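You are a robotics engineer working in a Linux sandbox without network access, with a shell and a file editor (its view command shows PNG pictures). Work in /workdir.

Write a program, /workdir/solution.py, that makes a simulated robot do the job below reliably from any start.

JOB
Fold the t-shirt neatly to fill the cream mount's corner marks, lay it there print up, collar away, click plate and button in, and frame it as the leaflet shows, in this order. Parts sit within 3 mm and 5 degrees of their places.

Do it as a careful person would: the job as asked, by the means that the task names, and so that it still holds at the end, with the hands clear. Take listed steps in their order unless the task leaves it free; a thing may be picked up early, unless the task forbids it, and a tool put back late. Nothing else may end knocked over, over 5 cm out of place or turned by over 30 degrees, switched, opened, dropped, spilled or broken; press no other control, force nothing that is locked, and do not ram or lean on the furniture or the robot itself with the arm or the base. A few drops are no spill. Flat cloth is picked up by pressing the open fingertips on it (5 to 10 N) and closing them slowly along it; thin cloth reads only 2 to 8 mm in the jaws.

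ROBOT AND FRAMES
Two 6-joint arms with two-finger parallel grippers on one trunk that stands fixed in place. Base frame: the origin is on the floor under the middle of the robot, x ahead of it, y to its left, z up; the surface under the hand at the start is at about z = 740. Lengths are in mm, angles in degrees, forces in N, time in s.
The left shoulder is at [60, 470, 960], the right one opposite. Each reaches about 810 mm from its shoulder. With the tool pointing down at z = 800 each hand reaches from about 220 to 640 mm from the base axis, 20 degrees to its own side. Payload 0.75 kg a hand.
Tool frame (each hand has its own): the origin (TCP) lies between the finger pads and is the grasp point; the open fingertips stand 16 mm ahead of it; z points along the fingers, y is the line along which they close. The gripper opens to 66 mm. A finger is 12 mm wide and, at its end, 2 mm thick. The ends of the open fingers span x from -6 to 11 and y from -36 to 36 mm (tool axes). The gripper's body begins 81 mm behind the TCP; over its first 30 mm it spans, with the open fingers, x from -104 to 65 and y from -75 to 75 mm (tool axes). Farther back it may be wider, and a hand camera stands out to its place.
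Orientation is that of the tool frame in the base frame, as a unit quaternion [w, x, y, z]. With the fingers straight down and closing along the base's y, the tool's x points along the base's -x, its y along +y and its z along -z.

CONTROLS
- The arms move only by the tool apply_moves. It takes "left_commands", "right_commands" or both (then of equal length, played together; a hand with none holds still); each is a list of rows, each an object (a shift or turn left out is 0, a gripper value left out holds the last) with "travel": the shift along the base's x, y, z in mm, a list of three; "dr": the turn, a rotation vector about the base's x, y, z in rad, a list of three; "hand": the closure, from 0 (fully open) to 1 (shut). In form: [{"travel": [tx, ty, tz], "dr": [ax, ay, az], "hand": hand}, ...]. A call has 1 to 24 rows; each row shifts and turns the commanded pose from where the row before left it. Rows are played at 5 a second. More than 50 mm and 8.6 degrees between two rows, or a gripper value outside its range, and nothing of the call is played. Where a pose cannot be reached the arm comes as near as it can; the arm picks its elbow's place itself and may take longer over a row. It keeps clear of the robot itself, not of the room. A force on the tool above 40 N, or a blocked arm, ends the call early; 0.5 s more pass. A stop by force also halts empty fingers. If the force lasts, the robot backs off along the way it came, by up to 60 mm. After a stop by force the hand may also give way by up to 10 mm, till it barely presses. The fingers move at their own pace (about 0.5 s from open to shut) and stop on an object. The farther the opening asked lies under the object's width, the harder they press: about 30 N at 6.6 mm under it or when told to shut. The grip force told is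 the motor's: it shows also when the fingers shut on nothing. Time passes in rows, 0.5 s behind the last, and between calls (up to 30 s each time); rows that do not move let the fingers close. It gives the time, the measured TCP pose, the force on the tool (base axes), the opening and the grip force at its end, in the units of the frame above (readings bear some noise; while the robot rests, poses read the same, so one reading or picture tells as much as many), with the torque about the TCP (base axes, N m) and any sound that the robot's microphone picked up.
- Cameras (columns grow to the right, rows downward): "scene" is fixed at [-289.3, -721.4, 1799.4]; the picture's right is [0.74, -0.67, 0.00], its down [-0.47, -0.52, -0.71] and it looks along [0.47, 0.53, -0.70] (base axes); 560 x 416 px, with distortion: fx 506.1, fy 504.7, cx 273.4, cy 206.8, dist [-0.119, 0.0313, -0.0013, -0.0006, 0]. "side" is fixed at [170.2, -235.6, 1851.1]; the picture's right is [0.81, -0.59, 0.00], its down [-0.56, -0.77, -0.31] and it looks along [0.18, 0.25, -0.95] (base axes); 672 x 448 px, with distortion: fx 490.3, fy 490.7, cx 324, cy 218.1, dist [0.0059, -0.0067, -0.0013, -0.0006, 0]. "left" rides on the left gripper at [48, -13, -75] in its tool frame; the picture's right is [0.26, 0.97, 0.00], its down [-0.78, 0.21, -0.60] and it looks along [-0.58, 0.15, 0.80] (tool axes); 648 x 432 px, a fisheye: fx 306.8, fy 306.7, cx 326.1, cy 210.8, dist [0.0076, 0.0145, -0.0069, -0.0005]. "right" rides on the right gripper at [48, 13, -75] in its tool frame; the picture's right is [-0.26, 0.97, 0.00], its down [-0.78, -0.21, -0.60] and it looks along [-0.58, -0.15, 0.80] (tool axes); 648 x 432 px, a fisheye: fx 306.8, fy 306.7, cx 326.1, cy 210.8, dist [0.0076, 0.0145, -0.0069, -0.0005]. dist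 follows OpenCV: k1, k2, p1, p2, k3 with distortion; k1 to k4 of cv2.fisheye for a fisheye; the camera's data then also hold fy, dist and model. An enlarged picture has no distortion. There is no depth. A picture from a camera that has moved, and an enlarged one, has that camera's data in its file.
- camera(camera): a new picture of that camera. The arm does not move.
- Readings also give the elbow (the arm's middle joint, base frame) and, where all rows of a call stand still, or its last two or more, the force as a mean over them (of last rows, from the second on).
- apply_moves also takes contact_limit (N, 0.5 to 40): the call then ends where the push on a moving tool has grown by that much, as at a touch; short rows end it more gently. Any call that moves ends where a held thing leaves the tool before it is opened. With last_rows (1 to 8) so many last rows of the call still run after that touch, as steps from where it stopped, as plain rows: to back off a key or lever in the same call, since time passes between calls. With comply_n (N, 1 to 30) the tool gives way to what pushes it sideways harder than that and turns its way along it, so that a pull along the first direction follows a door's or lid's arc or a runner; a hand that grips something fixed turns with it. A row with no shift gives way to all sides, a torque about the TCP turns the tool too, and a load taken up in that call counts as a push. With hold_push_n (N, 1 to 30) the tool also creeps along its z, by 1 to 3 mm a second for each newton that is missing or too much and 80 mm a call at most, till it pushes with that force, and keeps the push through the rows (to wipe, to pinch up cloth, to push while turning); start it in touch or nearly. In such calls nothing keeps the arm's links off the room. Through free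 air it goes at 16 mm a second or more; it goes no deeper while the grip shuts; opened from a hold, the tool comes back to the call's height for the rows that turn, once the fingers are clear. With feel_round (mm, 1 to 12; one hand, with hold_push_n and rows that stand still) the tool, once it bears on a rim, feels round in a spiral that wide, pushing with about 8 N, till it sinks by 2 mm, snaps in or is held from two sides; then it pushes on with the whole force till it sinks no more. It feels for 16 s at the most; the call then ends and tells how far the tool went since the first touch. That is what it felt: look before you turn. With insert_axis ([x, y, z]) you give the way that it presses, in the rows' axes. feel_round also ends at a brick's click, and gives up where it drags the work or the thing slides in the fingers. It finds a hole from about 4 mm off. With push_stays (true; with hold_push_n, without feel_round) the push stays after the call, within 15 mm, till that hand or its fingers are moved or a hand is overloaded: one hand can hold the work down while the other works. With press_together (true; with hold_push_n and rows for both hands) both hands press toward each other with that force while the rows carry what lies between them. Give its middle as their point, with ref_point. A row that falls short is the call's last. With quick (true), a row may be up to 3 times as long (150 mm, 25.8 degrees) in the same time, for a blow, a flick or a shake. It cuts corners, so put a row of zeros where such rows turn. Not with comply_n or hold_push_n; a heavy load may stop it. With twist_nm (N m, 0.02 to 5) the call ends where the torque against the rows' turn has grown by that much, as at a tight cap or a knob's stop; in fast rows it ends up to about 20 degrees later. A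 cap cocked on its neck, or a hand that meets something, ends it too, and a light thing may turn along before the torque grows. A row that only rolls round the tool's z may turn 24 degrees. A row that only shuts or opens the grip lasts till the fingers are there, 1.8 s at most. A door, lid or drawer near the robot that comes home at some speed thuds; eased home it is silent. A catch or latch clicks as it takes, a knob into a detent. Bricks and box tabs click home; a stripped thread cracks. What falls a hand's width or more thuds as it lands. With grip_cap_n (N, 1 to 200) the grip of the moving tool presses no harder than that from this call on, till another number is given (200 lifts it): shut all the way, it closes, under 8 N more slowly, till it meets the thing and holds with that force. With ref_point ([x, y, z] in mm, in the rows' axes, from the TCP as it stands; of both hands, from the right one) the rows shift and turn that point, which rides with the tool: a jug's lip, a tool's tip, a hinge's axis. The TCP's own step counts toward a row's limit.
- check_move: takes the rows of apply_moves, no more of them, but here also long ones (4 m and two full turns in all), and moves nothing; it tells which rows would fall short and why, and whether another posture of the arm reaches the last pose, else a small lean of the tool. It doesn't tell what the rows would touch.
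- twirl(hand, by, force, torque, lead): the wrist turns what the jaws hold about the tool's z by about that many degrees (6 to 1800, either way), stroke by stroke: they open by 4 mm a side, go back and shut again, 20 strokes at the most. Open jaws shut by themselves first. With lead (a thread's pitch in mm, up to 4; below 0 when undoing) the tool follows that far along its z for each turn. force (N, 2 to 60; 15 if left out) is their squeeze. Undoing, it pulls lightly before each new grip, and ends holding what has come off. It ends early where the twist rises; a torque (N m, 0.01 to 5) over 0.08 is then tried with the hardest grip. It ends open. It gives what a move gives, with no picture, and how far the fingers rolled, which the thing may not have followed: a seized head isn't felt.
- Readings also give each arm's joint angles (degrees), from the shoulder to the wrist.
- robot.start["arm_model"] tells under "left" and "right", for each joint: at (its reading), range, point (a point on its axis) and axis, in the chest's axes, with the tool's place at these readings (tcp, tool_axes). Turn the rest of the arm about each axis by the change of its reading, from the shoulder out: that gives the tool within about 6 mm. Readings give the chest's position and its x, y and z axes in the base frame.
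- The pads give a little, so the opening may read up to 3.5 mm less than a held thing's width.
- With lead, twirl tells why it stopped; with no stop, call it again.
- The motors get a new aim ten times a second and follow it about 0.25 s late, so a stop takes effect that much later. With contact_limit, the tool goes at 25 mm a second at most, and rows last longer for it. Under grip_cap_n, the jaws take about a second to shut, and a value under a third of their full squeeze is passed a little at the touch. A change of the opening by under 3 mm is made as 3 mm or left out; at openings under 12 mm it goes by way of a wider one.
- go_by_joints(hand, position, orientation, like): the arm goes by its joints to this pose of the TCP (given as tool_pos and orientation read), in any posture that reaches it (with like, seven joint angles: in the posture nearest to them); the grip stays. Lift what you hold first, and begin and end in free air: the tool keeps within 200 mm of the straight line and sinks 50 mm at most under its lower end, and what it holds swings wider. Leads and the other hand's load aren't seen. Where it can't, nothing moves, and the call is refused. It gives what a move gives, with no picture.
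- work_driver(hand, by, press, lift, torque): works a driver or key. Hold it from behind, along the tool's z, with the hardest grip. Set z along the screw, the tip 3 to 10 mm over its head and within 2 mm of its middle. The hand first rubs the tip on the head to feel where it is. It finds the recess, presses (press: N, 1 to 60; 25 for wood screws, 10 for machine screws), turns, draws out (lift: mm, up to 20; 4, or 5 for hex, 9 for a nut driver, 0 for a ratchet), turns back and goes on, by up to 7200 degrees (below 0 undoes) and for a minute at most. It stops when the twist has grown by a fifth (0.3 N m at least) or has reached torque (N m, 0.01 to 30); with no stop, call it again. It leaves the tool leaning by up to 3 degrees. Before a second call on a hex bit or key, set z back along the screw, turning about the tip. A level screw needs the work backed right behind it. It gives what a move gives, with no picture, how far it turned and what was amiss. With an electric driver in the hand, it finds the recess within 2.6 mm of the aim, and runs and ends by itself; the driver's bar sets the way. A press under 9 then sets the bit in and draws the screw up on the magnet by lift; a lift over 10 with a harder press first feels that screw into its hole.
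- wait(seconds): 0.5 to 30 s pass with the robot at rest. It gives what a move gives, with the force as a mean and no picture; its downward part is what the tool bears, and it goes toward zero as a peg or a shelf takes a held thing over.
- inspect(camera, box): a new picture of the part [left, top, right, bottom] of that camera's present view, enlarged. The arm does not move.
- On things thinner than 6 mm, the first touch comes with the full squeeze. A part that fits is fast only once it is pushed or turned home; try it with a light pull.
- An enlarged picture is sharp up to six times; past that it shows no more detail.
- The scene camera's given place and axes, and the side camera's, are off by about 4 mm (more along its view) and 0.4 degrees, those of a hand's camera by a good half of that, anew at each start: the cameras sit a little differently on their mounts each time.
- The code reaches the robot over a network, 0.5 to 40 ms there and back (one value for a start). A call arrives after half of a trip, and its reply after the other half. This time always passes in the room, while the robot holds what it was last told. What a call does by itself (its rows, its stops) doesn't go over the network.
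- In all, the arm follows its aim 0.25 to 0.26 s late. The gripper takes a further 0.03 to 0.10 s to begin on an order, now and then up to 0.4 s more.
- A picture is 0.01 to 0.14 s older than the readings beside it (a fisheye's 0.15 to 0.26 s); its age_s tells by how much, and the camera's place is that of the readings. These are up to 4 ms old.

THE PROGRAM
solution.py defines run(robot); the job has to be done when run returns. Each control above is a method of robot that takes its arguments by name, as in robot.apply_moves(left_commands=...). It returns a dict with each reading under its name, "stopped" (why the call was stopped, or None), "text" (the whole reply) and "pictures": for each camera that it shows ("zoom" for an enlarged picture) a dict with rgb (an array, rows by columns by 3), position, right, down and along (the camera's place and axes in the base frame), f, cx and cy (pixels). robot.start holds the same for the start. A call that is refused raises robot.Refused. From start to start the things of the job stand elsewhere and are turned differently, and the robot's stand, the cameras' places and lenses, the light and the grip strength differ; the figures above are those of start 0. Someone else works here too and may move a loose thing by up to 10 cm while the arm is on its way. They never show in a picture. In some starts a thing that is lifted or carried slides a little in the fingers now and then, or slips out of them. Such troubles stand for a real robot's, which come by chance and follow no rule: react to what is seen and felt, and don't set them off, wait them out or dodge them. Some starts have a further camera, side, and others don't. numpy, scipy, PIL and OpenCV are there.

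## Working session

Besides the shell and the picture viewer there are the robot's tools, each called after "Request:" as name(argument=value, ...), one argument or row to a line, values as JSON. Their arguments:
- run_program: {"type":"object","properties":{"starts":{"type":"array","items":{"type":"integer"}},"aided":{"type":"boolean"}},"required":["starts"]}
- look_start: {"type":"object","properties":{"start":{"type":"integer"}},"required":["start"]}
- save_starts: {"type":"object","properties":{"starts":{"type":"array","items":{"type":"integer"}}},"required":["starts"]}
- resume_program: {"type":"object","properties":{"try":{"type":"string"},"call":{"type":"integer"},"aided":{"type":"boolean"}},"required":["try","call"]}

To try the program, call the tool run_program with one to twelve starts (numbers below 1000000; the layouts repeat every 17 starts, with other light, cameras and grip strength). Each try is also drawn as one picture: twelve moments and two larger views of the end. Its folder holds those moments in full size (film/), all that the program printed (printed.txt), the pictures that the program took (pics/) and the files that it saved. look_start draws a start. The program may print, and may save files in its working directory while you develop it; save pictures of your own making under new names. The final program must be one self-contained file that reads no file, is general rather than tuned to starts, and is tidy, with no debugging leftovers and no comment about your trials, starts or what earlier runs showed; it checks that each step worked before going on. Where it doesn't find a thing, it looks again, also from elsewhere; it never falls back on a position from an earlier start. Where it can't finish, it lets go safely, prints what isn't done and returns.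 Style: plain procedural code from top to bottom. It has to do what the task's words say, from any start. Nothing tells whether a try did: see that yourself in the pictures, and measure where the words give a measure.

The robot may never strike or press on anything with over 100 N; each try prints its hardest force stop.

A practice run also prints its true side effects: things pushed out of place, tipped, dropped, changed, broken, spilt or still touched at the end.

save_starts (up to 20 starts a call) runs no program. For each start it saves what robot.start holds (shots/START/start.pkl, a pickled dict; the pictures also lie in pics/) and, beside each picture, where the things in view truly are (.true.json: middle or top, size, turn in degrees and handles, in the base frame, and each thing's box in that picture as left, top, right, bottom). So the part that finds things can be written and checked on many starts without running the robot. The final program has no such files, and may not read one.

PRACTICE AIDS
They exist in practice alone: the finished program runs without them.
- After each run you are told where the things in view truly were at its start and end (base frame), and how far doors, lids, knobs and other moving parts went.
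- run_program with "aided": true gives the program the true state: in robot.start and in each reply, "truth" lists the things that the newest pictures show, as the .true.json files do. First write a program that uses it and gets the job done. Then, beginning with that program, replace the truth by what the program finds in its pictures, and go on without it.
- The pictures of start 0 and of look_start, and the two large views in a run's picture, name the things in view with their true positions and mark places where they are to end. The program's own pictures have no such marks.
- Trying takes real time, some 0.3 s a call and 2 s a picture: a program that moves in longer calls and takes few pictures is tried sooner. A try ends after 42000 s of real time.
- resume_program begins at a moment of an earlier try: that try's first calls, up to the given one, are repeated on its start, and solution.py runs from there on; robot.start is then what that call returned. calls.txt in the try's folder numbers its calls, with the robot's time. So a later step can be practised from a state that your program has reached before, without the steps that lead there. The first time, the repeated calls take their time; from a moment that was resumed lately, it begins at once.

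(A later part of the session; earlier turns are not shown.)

View /tmp/m.png

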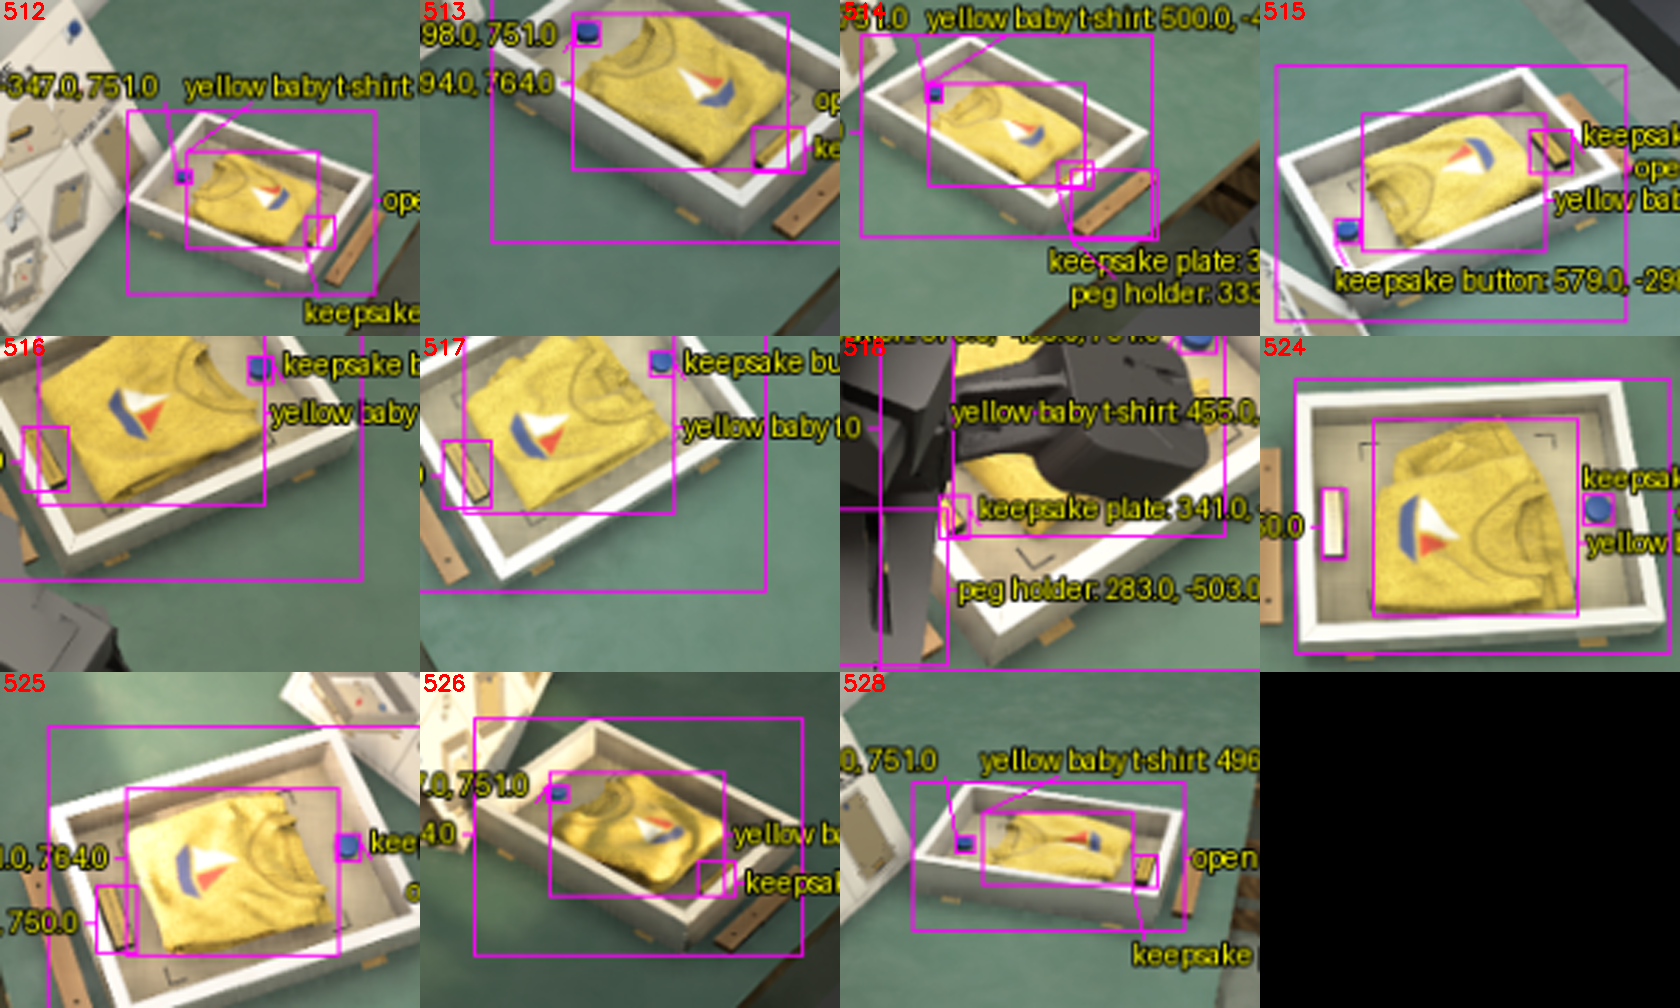

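```bash
cd /workdir; ls; ls dev tools old; wc -l dev/*.py solution.py; cat dev/p_5frame.py dev/p_8run.py
```

```text
__pycache__
dev
old
pics
runs
shots
solution.py
start0
tools
dev:
an.py
base.py
crease.txt
devtools.py
e034.txt
e050.txt
full.txt
full_mix.txt
full_noside.txt
geo.py
half.txt
p_1vision.py
p_2calib.py
p_3things.py
p_4parts.py
p_5frame.py
p_6shirt.py
p_7fold.py
p_8run.py
tow.txt
tuck.txt

old:
dev1
dev10
dev11
dev12
dev13
dev2
dev3
dev4
dev5
dev6
dev7
dev8
dev9
tidy1.py
x_common.py

tools:
__pycache__
b
cloth
g
l
laid
mont.py
moves
o
parts
pk
rep.py
t
v
    69 dev/an.py
   295 dev/base.py
   118 dev/devtools.py
    18 dev/geo.py
   196 dev/p_1vision.py
   214 dev/p_2calib.py
   210 dev/p_3things.py
   416 dev/p_4parts.py
   121 dev/p_5frame.py
   170 dev/p_6shirt.py
   378 dev/p_7fold.py
    31 dev/p_8run.py
  1993 solution.py
  4229 total


# ---------------------------------------------------------------- the frame

def frame_grip(hand, frame):
    """Where and how to grip a long wall, so that the hand faces ahead once that wall is on its own side."""
    sides = [sign * frame.R[:, 1] for sign in (1, -1)]
    out = min(sides, key=lambda side: abs(norm((frame.top + FRAME[1] * side - shoulder(hand))[:2]) - 400) - 300 * SIDE[hand] * side[1])
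    return frame.top + (FRAME[1] - FRAME_WALL / 2) * out - 22 * UP, attitude(angle_of(out) - 90 * SIDE[hand]), out


def holds_frame(hand):
    return abs(gap(hand) - FRAME_WALL) < 4


def take_frame(hand, frame):
    """Grips the frame by a long wall. Gives its pose in the hand, its second axis toward that wall; or None."""
    tip, R, out = frame_grip(hand, frame)
    go(hand, way(level(aim_of(hand), max(aim_of(hand)[2], 870))), way(tip + 70 * UP, R, 44),
       way(tip + 35 * UP, opening=30 if norm((tip - S.mount)[:2]) < 160 else 44))
    settle(hand, within=2.5, degrees=1.5)
    if norm(frame_grip(hand, locate_frame(frame) or frame)[0] - tip) > 8:
        return None
    if not (go(hand, way(tip, speed=60), way(), way(opening=0, rows=3), way()) and holds_frame(hand)):
        return None
    frame = locate_frame(frame) or frame
    say('frame', hand, frame.top, round(angle_of(frame.R[:, 0]), 1), round(tilt_of(frame), 1))
    if frame.R[:, 1] @ out < 0:
        frame.R = frame.R @ about_up(180)
    return hold_of(hand, frame)


def square_for(hand):
    """The frame's axes with its long walls along x and the held one on the hand's own side."""
    return about_up(90 - 90 * SIDE[hand])


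def carry_frame(hand, hold, middle, lift):
    """Carries the held frame to above a place and turns it square. False if that went wrong."""
    now = carried(hand, hold)
    first = angle_of(now.R[:, 0])
    last = nearest(angle_of(square_for(hand)[:, 0]), first, 360)
    ways = [way(*bring(hold, level(now.top, FRAME_TOP + lift), about_up(first)), speed=120)]
    for s in np.linspace(0, 1, 3 + int(abs(last - first) / 12))[1:]:
        top = level(now.top + s * (2 - s) * (middle - now.top), FRAME_TOP + lift)
        ways.append(way(*bring(hold, top, about_up(first + s * s * (last - first))), speed=150))
    return go(hand, *ways, way()) and holds_frame(hand)


def leave_frame(hand):
    go(hand, way(), way(opening=max(S.opening[hand], 26), rows=2), way(), way(aim_of(hand) + 30 * UP, speed=80))
    stand_back(hand)


def shift_frame(frame, middle):
    """Moves the frame to another place on the table with the left hand."""
    hold = take_frame('left', frame)
    if hold:
        carry_frame('left', hold, middle, 22)
        now = carried('left', hold)
        if holds_frame('left'):
            tip, R = bring(hold, level(now.top, FRAME_TOP), about_up(angle_of(now.R[:, 0])))
            go('left', way(tip + 10 * UP, R, speed=150), way(tip - 2 * UP, speed=50))
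    leave_frame('left')


def frame_beyond(y):
    """Sees to it that the frame lies to the left of a line, as far as the table has room."""
    for _ in range(5):
        frame = find_frame()
        if frame.top[1] - abs(frame.R[1, :2]) @ FRAME > min(y, S.mount[1] + 595):
            return
        shift_frame(frame, vec(S.mount[0] - 30, min(y + 155, S.mount[1] + 715), 0))
    raise Stuck('the frame could not be moved out of the way')


def lower_frame(hold):
    """Lines the held frame up with the mount by sight and lets it down round it, feeling about if it catches."""
    def at(lift, shift=0 * UP, **options):
        return way(*bring(hold, on_mount(0, 0, FRAME_TOP + lift) + shift, square_for('right')), **options)

    for lift in (50, 30, 16):
        go('right', at(lift, speed=80))
        settle('right', within=1, degrees=0.4)
        if not holds_frame('right'):
            return
        seen = sight_frame(carried('right', hold), two_views(on_mount(0, 0, FRAME_TOP + lift), 215))
        say('air', lift, seen and (seen.top - S.mount, seen.top - carried('right', hold).top, np.degrees(rotvec(seen.R @ square_for('right').T))))
        hold = hold_of('right', seen) if seen else hold
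    go('right', at(14, speed=80))
    settle('right', within=0.7, degrees=0.3, rounds=5)
    go('right', at(-2, speed=30), way())
    for radius in (2.5, 5):
        say('down', carried('right', hold).top - S.mount, np.degrees(rotvec(carried('right', hold).R @ square_for('right').T)))
        if carried('right', hold).top[2] < FRAME_TOP + 3.5:
            break
        go('right', *[at(1, radius * heading(angle), rows=2) for angle in range(0, 361, 45)], at(-2, rows=2), way())


def frame_sits(frame):
    say('sits', frame.top - S.mount, round(tilt_of(frame), 1), round(nearest(angle_of(frame.R[:, 0]), 0), 1))
    return norm((frame.top - S.mount)[:2]) < 4.5 and frame.top[2] < FRAME_TOP + 3.2 and abs(nearest(angle_of(frame.R[:, 0]), 0)) < 3


def set_frame():
    """Sets the frame round the mount; the left hand brings it within the right one's reach first."""
    relay, near = vec(min(S.mount[0] - 10, 490), max(S.mount[1] + 235, 0), 0), None
    for _ in range(9):
        frame = find_frame(near)
        if frame_sits(frame):
            return
        near = None
        if norm((frame_grip('right', frame)[0] - shoulder('right'))[:2]) > 600:
            shift_frame(frame, relay)
            continue
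        hold = take_frame('right', frame)
        if hold and carry_frame('right', hold, S.mount, 68):
            lower_frame(hold)
            near = SimpleNamespace(top=on_mount(0, 0, FRAME_TOP), R=np.eye(3))
        leave_frame('right')
    raise Stuck('the frame does not sit round the mount')


# ---------------------------------------------------------------- the job

def let_go():
    """Sets down whatever the hands still hold and takes them out of the way."""
    for h in HANDS:
        if S.opening[h] == 0 and gap(h) > 0.8:
            go(h, way(level(aim_of(h), TABLE + 10), speed=100), contact_limit=8)
        go(h, way(opening=max(gap(h) + 12, 30), rows=3))
    stand_back(*HANDS)


def run(given):
    begin(given)
    to_do = ['fold the shirt', 'lay it on the mount', 'click the plate in', 'click the button in', 'set the frame']
    try:
        calibrate()
        packet = fold_shirt()
        to_do.pop(0)
        lay_on_mount(packet)
        to_do.pop(0)
        for name in ('plate', 'button'):
            click_in(name)
            to_do.pop(0)
        square_up(16)
        set_frame()
        print('Done.')
    except (Stuck, robot.Refused) as trouble:
        print('Not done: %s (%s).' % (', '.join(to_do), trouble))
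        let_go()
```

```bash
cd /workdir; cat dev/p_2calib.py dev/p_3things.py
```

```text
# ---------------------------------------------------------------- the mount, and calibration by it

MOUNT = vec(135, 95)
MARKS = vec(90, 76.2)


def on_mount(x, y, z=BOARD):
    return level(S.mount + vec(x, y, 0), z)


def spot_mount(c, centre, half):
    """Middle of the pale rectangle of the mount's size, or None."""
    m = chart(c, centre, half, 4.0)
    mask = pale(m.rgb).astype(np.float32)
    inner, outer = (tuple(int(v) for v in (MOUNT[::-1] + rim) / 2) for rim in (0, 20))
    inside, whole = (cv2.boxFilter(mask, -1, k, normalize=False, borderType=cv2.BORDER_CONSTANT) for k in (inner, outer))
    score = inside / np.prod(inner) - (whole - inside) / (np.prod(outer) - np.prod(inner))
    return m.points[np.unravel_index(score.argmax(), score.shape)] if score.max() > 0.55 else None


def mount_lines():
    """Points along the mount's edges and corner marks, the ways across them, and which lie on marks."""
    points, across, marks = [], [], []
    for corner in vec([1, 1], [-1, 1], [-1, -1], [1, -1]):
        for axis in np.eye(2):
            lengthwise = corner * axis[::-1]
            for half, inward, mark in ((MOUNT, np.linspace(6, MOUNT @ abs(lengthwise) - 4, 12), False),
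                                       (MARKS, np.linspace(4, 13, 4), True)):
                points += [on_mount(*(corner * half - lengthwise * s)) for s in inward]
                across += len(inward) * [np.r_[corner * axis, 0]]
                marks += len(inward) * [mark]
    return np.array(points), np.array(across), np.array(marks)


def sight_mount(c, x):
    """How far a picture's camera stands off its pose, refined from x on the mount's edges and marks; or None."""
    shade = cv2.GaussianBlur(c['rgb'][..., 0].astype(np.float32), (0, 0), 0.7)
    fingers = opened(closed((c['rgb'].max(2) < 100) & ~green(c['rgb']), 3), 11)
    shade[cv2.dilate(fingers.astype(np.uint8), disc(7)) > 0] = np.nan
    points, across, marks = mount_lines()
    index = np.arange(len(points))
    for reach in (16, 8, 5, 3, 3):
        seen = moved(c, x)
        uv = project(seen, points)
        normal = (project(seen, points + np.cross(across, UP)) - uv)[:, ::-1] * (1, -1)
        normal *= np.sign(((project(seen, points + across) - uv) * normal).sum(1, keepdims=True))
        normal /= np.maximum(np.linalg.norm(normal, axis=1, keepdims=True), 1e-9)
        s = np.arange(-reach - 3, reach + 3.1, 0.5)
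        probe = sample(shade, uv[:, None] + s[:, None] * normal[:, None])
        score = np.nan_to_num(np.where(marks[:, None], np.minimum(probe[:, :-12], probe[:, 12:]) - probe[:, 6:-6],
                                       probe[:, 4:-8] - probe[:, 8:-4]))
        k = np.clip(score.argmax(1), 1, score.shape[1] - 2)
        before, peak, after = (score[index, k + i] for i in (-1, 0, 1))
        found = uv + normal * (s[k + 6] + 0.25 * np.clip((before - after) / (before - 2 * peak + after - 1e-6), -2, 2))[:, None]
        use = (peak > 20) & (~marks | (reach < 6))

        def misses(y):
            return np.r_[((project(moved(c, y), points[use]) - found[use]) * normal[use]).sum(1), y[:3] / 60, y[3:] / 0.3]

        fit = least_squares(misses, x, loss='cauchy', f_scale=reach / 6, x_scale=[1, 1, 1, 0.005, 0.005, 0.005])
        x = fit.x
    good = abs(fit.fun[:-6]) < 0.7
    if good.sum() < max(60, 72 - marks[use][good].sum()) or norm(x[:3]) > 32:
        return None
    return SimpleNamespace(off=x, covariance=0.5 ** 2 * np.linalg.inv(fit.jac.T @ fit.jac + 1e-9 * np.eye(6)), points=good.sum())


def sight_mount_afar(c):
    """The same for a camera that may be some degrees off, or see only a part of the mount."""
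    found = spot_mount(c, S.mount, 330)
    guesses = [S.mount] if found is None else [found + vec(x, 0, 0) for x in (0, -20, 20)]
    fits = [sight_mount(c, np.r_[0, 0, 0, np.cross(unit(each - c['position']), unit(S.mount - c['position']))]) for each in guesses]
    return max(filter(None, fits), key=lambda fit: fit.points, default=None)


def sight_fingers(hand, pictures):
    """Shift of a hand's camera in tool axes, judged by where the open fingers' corners show; or None."""
    c, (p, R) = pictures[-1], read_pose(hand)
    shade = np.max([each['rgb'][..., 1] for each in pictures], 0).astype(np.float32)
    corners = p + vec([8.7, gap(hand) / 2 + 1, TIP], [8.7, -gap(hand) / 2 - 1, TIP]) @ R.T
    window = np.stack(np.meshgrid(*2 * [np.arange(-26, 26, 0.25)]), -1)
    found = []
    for corner in corners:
        uv = project(c, corner)
        ahead = window @ unit(project(c, corner + R @ vec(1, 0, 1)) - uv)
        patch = sample(shade, uv + window, 0)
        finger = opened(patch < (np.percentile(patch, 5) + np.percentile(patch[ahead > 5], 15)) / 2, 5)
        if not finger.any():
            return None
        found.append(uv + window[finger & (ahead > ahead[finger].max() - 0.5)].mean(0))
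    fit = least_squares(lambda x: np.r_[(project(c, corners - R @ x) - found).ravel(), x / 10], np.zeros(3))
    return fit.x if abs(fit.fun).max() < 1.5 and norm(fit.x) < 9 else None


def lookouts(hand):
    """Places from which a hand's camera sees the mount."""
    y = max(S.mount[1] + 300, -60)
    tips = {'right': [on_mount(-150, 0, 920), on_mount(-20, -110, 930), vec(420, y - 100, 960)],
            'left': [vec(370, y, 990), vec(470, y + 10, 930), vec(330, y - 60, 920)]}[hand]
    return tips + [tip + 70 * UP for tip in tips]


def look_from(hand, tip):
    go(hand, way(tip, attitude(angle_of(S.mount - tip) - 8 * SIDE[hand]), 66), way())
    return picture(hand)


def sightings_by(hand):
    """Sightings of the mount by a hand's camera, each with what the unknown errors would add to it."""
    sightings, pictures = [], []
    for tip in lookouts(hand):
        if len(sightings) == 3:
            break
        c, (p, R) = look_from(hand, tip), read_pose(hand)
        pictures.append(c)
        sighting = sight_mount_afar(c)
        if sighting is not None:
            effects = np.c_[np.kron(np.eye(2), R), arm_effects(hand, p, R, c['position'])]
            sightings.append((hand, 1, effects, sighting.off, sighting.covariance + np.diag(np.repeat([0.6, 0.0025], 3) ** 2)))
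    if len(sightings) < 2:
        raise Stuck('the %s hand could not be calibrated on the mount' % hand)
    shift = sight_fingers(hand, pictures)
    if shift is not None:
        sightings.append((hand, 0, np.eye(3, 15), shift, 0.7 ** 2 * np.eye(3)))
    return sightings


def solve_errors(sightings):
    """Finds the mount's place and the errors of cameras and joints that explain the sightings best."""
    spreads = {'mount': vec(30, 30)}
    for name in S.cameras:
        spreads[name] = (np.repeat([2.5, 0.004, 0.015, 0.005, 0.04, 6], [3, 3, 1, 2, 3, 3]) if name in HANDS
                         else np.repeat([5, 0.008], 3))
    ends = dict(zip(spreads, np.cumsum([len(v) for v in spreads.values()])))
    columns = {name: slice(ends[name] - len(spreads[name]), ends[name]) for name in spreads}
    weight = np.diag(np.concatenate(list(spreads.values())) ** -2.0)
    pull = np.zeros(len(weight))
    for name, by_mount, effects, x, covariance in sightings:
        A = np.zeros((len(x), len(weight)))
        A[:, columns['mount']] = -by_mount * np.eye(len(x), 2)
        A[:, columns[name]] = effects
        weight += A.T @ np.linalg.solve(covariance, A)
        pull += A.T @ np.linalg.solve(covariance, x)
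    errors = np.linalg.solve(weight, pull)
    S.mount = S.mount + np.r_[errors[:2], 0]
    for name in S.cameras:
        S.lens_error[name] = errors[columns[name]][:6]
    for h in HANDS:
        S.arm_error[h] = errors[columns[h]][6:]
        take_stand(h)


def clearance(hand, tip, points):
    """How far an arm keeps from the overhead camera's lines of sight to some points."""
    elbow, wrist, _ = posture(hand, tip, attitude())
    eye = S.cameras[fixed_cameras()[0]]['position']
    arm = np.vstack([np.linspace(a, b, 8) for a, b in ((shoulder(hand), elbow), (elbow, wrist), (wrist, tip))])
    return np.linalg.norm(np.cross((arm - eye)[:, None], [unit(p - eye) for p in points]), axis=2).min()


def rest(hand):
    """The waypoint where a hand is out of the overhead camera's way, above all to the place being watched."""
    table = [vec(x, y, TABLE) for x in (250, 420, 600) for y in range(-450, 301, 75)]
    watched = [S.watched + vec(x, y, 0) for x in (-170, 0, 170) for y in (-170, 0, 170)]
    stands = ((170, 640, 1040), (70, 680, 1040), (260, 850, 950), (70, 910, 950), (330, 600, 1000), (480, 680, 950), (380, 880, 950))
    tip = max((vec(x, y * SIDE[hand], z) for x, y, z in stands),
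              key=lambda each: min(clearance(hand, each, table), 85) + 4 * min(clearance(hand, each, watched), 75))
    return way(tip, attitude(bearing(hand, tip) - 27 * SIDE[hand]))


def stand_back(*hands):
    move([{h: way(level(aim_of(h), max(aim_of(h)[2], 860))) for h in hands}, {h: rest(h) for h in hands}])


def look_over(hand, place, yaw):
    """A picture by a hand's camera from high over a place. The hands then stand back."""
    go(hand, way(level(place, 1100), attitude(yaw), 66), way())
    c = picture(hand)
    stand_back(*HANDS)
    return c


def calibrate():
    S.watched = vec(470, -250, TABLE)
    go_both([rest(h) for h in HANDS], [way(), way()])
    for name in 2 * fixed_cameras():
        S.mount = spot_mount(picture(name), vec(480, -100, BOARD), (340, 700))
        if S.mount is not None:
            break
    else:
        raise Stuck('the mount was not found')
    sightings = []
    for name in fixed_cameras():
        sighting = sight_mount_afar(view(name, S.mount, 200))
        if sighting is not None:
            sightings.append((name, 1, np.eye(6), sighting.off, sighting.covariance))
    for h in ('right', 'left'):
        sightings += sightings_by(h)
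        go(h, rest(h))
    solve_errors(sightings)


def two_views(centre, half):
    """Pictures of a place by the mount from two sides. If there is one fixed camera only, the right hand's helps out."""
    pictures = [view(name, centre, half) for name in fixed_cameras()]
    if len(pictures) > 1:
        return pictures
    if norm(aim_of('right') - centre) < half:
        return pictures + [picture('right')]
    pictures.append(look_from('right', lookouts('right')[1]))
    stand_back('right')
    return pictures


# ---------------------------------------------------------------- finding things

FRAME, FRAME_WALL, FRAME_HEIGHT = vec(150.5, 110.5), 13.6, 48.0
FRAME_TOP = TABLE + FRAME_HEIGHT
LABEL, BUTTON_RADIUS, PART_HEIGHT, PEG = vec(30, 8), 12.0, 10.0, 7.0
PART_TOP = TABLE + PEG + PART_HEIGHT
BUTTON_STANCES = ((0, 12.0), (32, 10.2), (93, 12.2), (180, 5.0))
LYING, HELD = vec(8, 8, 0.1, 0.001, 0.001, 0.05), vec(8, 8, 8, 0.05, 0.05, 0.05)


def spot_frame(c):
    """Rough pose of the frame as it lies on the table, or None."""
    def bands(q):
        off = abs(off_box(FRAME)(q) + FRAME_WALL / 2)
        return (1, off < 6), (-1, abs(off - 14) < 5)

    top, foot = (chart(c, on_mount(-20, 300, z), (260, 620), 4.0) for z in (FRAME_TOP - 3, TABLE + 3))
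    match = best_match(top, white(top.rgb) & white(foot.rgb), bands, 200, 3)
    return SimpleNamespace(top=level(match.middle, FRAME_TOP), R=match.R) if match.score > 0.3 else None


def sight_frame(guess, pictures):
    """The frame's pose, refined on its outline against the table, or None. With one picture only, it is taken to lie level."""
    views = []
    for c in pictures:
        m = chart(c, guess.top - 24 * UP, FRAME + 80, 0.7, about_up(angle_of(guess.R[:, 0])))
        lit = cv2.erode((m.rgb.max(-1) > 45).astype(np.uint8), disc(7))
        table = closed(opened(green(m.rgb), 3), 3)
        edge = table ^ np.roll(table, 1, 0) | table ^ np.roll(table, 1, 1)
        eye, line = c['position'], m.points[edge & (lit > 0)][::4]
        beside_mount = [off_box(MOUNT)(eye + (line - eye) * (z - eye[2]) / (line[:, 2:] - eye[2]) - S.mount) > 2.5 for z in (TABLE, BOARD)]
        views.append((eye, line[np.all(beside_mount, 0)]))
    fit = fit_solid(views, off_box(FRAME), FRAME_HEIGHT, guess.top, guess.R, HELD if len(views) > 1 else LYING, 0.5)
    rim = fit.top + along(mirrored(vec([-1, 1], [1, 1])) * (FRAME - FRAME_WALL / 2), 6) @ fit.R.T
    whiteness = max(white(sample(c['rgb'], project(c, rim)[:, None], 0)).mean() for c in pictures)
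    return fit if (fit.misses < 1.2).sum() > 110 * len(views) and whiteness > 0.55 else None


def frame_near(guess):
    """The frame's pose if it lies about as guessed, or None. Over the mount it may lie askew."""
    if abs(guess.top - S.mount)[1] < MOUNT[1] + abs(guess.R[1, :2]) @ FRAME:
        return sight_frame(guess, two_views(guess.top, 215))
    return next(filter(None, (sight_frame(guess, [view(name, guess.top, 215)]) for name in fixed_cameras())), None)


def locate_frame(near=None):
    """The frame's pose as the fixed cameras show it, or None."""
    found = near and frame_near(near)
    for name in [] if found else fixed_cameras():
        guess = spot_frame(picture(name))
        found = guess and frame_near(guess)
        if found:
            break
    return found


def find_frame(near=None):
    """The frame's pose. If the fixed cameras do not show it, the left hand's looks too."""
    found = locate_frame(near)
    for y in (420, 620):
        if not found:
            c = look_over('left', on_mount(-170, y), -20)
            guess = spot_frame(c)
            found = guess and sight_frame(guess, [c]) or locate_frame()
    if not found:
        raise Stuck('the frame was not found')
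    return found


def spot_button(c, centre, half, step=1.0):
    """Outline of the blue button, or None."""
    m = chart(c, centre, half, step)
    lines = [line for line in outlines(m, opened(closed(blue(m.rgb), 3 / step), 8 / step))
             if max(200, 1.1 * np.linalg.norm(line - line.mean(0), axis=1).max() ** 2) < area(line) < 1000]
    return min(lines, key=lambda line: norm(line.mean(0) - centre), default=None)


def spot_label(c, centre, half, step=1.0):
    """Outline of the plate's bright label within its dark rim, or None."""
    m = chart(c, centre, half, step)
    red = m.rgb[..., 0]
    brightest, coloured = cv2.dilate(red, disc(max(3 / step, 7))), ~green(m.rgb) & (red > 55)
    for share in (0.6, 0.75, 0.85, 0.45):
        for line in outlines(m, coloured & (red > share * brightest)):
            if 450 < area(line) < 1150:
                box = box_round(line)
                width, length = sorted((box.length, box.width))
                if abs(length - 2 * LABEL[0]) < 6 and 9 < width < 19 and area(line) > 0.8 * length * width:
                    return line
    return None


def spot_flank(c, centre, half, step=1.0):
    """Corners of the dark band that the plate shows when it lies on its side or back, with label or pegs by it; or None."""
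    def bands(q):
        s, d = abs(q[..., 0]), abs(q[..., 1])
        return (1, (s < 31) & (d < 4.5)), (-1, (abs(s - 42) < 4) & (d < 5)), (-0.7, (s < 31) & (abs(d - 22) < 4))

    m = chart(c, centre, half, max(step, 0.8))
    match = best_match(m, dark(m.rgb), bands, 48, 4)
    coloured = sum(hues(chart(c, match.middle, (28, 16), 0.4, match.R).rgb)) > 0.35
    return match.middle + mirrored(vec([-32, 5], [32, 5])) @ match.R[:, :2].T if match.score > 0.8 and coloured.mean() > 0.008 else None


def peg_side(c, middle, yaw):
    """The way that the brown pegs point from a plate that lies on its side."""
    def brown(side):
        spots = [chart(c, middle + about_up(yaw) @ vec(s, 10 * side, -8), 5, 0.3, about_up(yaw)) for s in (-20, 20, -7, 7)]
        return np.dot([hues(m.rgb)[0].mean() for m in spots], (1, 1, -1, -1))

    say('pegs', brown(1), brown(-1))
    return max((1, -1), key=brown) * heading(yaw + 90)


def sight_pegs_up(c, middle, yaw):
    """Pose of a plate that lies on its back, where its pegs show against its dark underside; or None."""
    m = chart(c, middle - 5 * UP, (40, 24), 0.3, about_up(yaw))
    pegs = [line.mean(0) for line in outlines(m, opened((hues(m.rgb)[0] > 0.22) | ~dark(m.rgb) & ~green(m.rgb), 7)) if 6 < area(line) < 60]
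    pegs = [peg for peg in pegs if dark(chart(c, peg, 6, 0.3, about_up(yaw)).rgb).mean() > 0.6]
    if len(pegs) != 2 or abs(norm(pegs[0] - pegs[1]) - 40) > 5:
        return None
    return SimpleNamespace(top=np.mean(pegs, 0) - 15 * UP, R=attitude(angle_of(pegs[0] - pegs[1])))


def long_way(line):
    box = box_round(line)
    return box.middle, box.yaw + 90 * (box.width > box.length)


def sight_plate(c, line):
    """Pose of the plate's top from its label's outline, its first axis the way that the words run."""
    middle, yaw = long_way(line)
    fit = min((fit_solid([(c['position'], line[::3])], off_box(LABEL), 0, middle, about_up(yaw) @ turn([roll, 0, 0]),
                         vec(5, 5, 5, 0.4, 0.1, 0.2), 0.2) for roll in (-0.5, 0, 0.5)),
              key=lambda each: np.minimum(each.misses, 0.5).mean())
    s, t = np.arange(-21, 21.1, 0.25), np.arange(-1.5, 1.6, 0.25)
    shade = sample(c['rgb'][..., 0].astype(np.float32),
                   project(c, fit.top + s[:, None, None] * fit.R[:, 0] + t[:, None] * fit.R[:, 1]), 0).mean(1)
    first_gap, last_gap = (shade[abs(s - at) < 0.9].mean() / shade[abs(abs(s - at) - 2.8) < 1.3].mean() for at in (-17, 17))
    if last_gap > first_gap:
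        fit.R = fit.R @ about_up(180)
    say('words', round(abs(first_gap - last_gap), 2))
    return fit


def tangent_planes(c, line, ways):
    """Outward normals of the planes through the camera that touch an outline from some directions."""
    rays = line - c['position']
    ahead = unit(rays.mean(0))
    ways = ways - np.outer(np.dot(ways, ahead), ahead)
    normals = ways - np.outer((rays / (rays @ ahead)[:, None] @ ways.T).max(0), ahead)
    return normals / np.linalg.norm(normals, axis=1, keepdims=True)


def fit_button(c, normals, middle, R, spreads):
    """The button with these axes, its disc shifted from middle so as to touch the planes best.

    Its cost tells how badly it fits, and whether the brown peg shows where it should.
    """
    slope = normals @ R[:, 2]
    extent = (BUTTON_RADIUS - 1) * np.sqrt(1 - np.minimum(slope ** 2, 1)) + (PART_HEIGHT / 2 - 1) * abs(slope) + 1
    off = wanted = normals @ (c['position'] - middle) - extent
    for tolerance in (30, 2, 1, 0.5, 0.25, 0.25, 0.25):
        weighted = normals.T * 12 / len(off) / (tolerance ** 2 + off ** 2) * max(tolerance / 0.25, 1) ** 2
        shift = np.linalg.solve(weighted @ normals + np.diag(spreads ** -2.0), weighted @ wanted)
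        off = wanted - normals @ shift
    cost = 6 * np.log1p((off / 0.25) ** 2).mean() + norm(shift / spreads) ** 2 / 2
    peg = middle + shift - 9.5 * R[:, 2]
    if unit(c['position'] - peg) @ R[:, 2] < 0.25:
        cost += 2 if np.median(hues(chart(c, peg, 1.2, 0.3, square_to(c['position'], peg)).rgb)[0]) < 0.13 else -2
    return SimpleNamespace(top=middle + shift + PART_HEIGHT / 2 * R[:, 2], R=R, cost=cost)


def ground_under(p):
    """Height of what a part rests on at a place, and how well that is known."""
    off = abs(p - S.mount)[:2]
    if S.shirt_laid and (off < MARKS + 3).all():
        return BOARD + 12, 8
    return (BOARD if (off < MOUNT).all() else TABLE), (4 if abs(max(off - MOUNT)) < 12 else 1.5)


def sight_button(c, line):
    """Pose of a button that stands on its peg, has tipped, stands on its rim or lies upside down."""
    normals = tangent_planes(c, line, [heading(angle) for angle in range(0, 360, 6)])
    ray, (ground, spread) = line.mean(0) - c['position'], ground_under(line.mean(0))
    fits = [fit_button(c, normals, c['position'] + ray * (ground + height - c['position'][2]) / ray[2],
                       about_up(yaw) @ turn([0, np.radians(tilt), 0]), vec(20, 20, spread))
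            for tilt, height in BUTTON_STANCES for yaw in range(0, 360 if tilt % 180 else 1, 10)]
    best = min(fits[1:], key=lambda each: each.cost)
    say('costs', round(fits[0].cost, 2), round(best.cost, 2))
    return best if best.cost < 0.7 * fits[0].cost - 0.2 else fits[0]


def middle_of(part):
    return part.top - PART_HEIGHT / 2 * part.R[:, 2]


def tilt_of(thing):
    return float(np.degrees(np.arccos(np.clip(thing.R[2, 2], -1, 1))))


def find_hole(c, place):
    """The peg hole near where it is expected, or None."""
    m = chart(c, place, 11, 0.2)
    red = m.rgb[..., 0]
    dots = [line.mean(0) for line in outlines(m, red < 0.55 * np.percentile(red, 70))
            if 9 < area(line) < 30 and np.ptp(line, axis=0).max() < 7]
    return min(dots, key=lambda dot: norm(dot - place), default=None)
```

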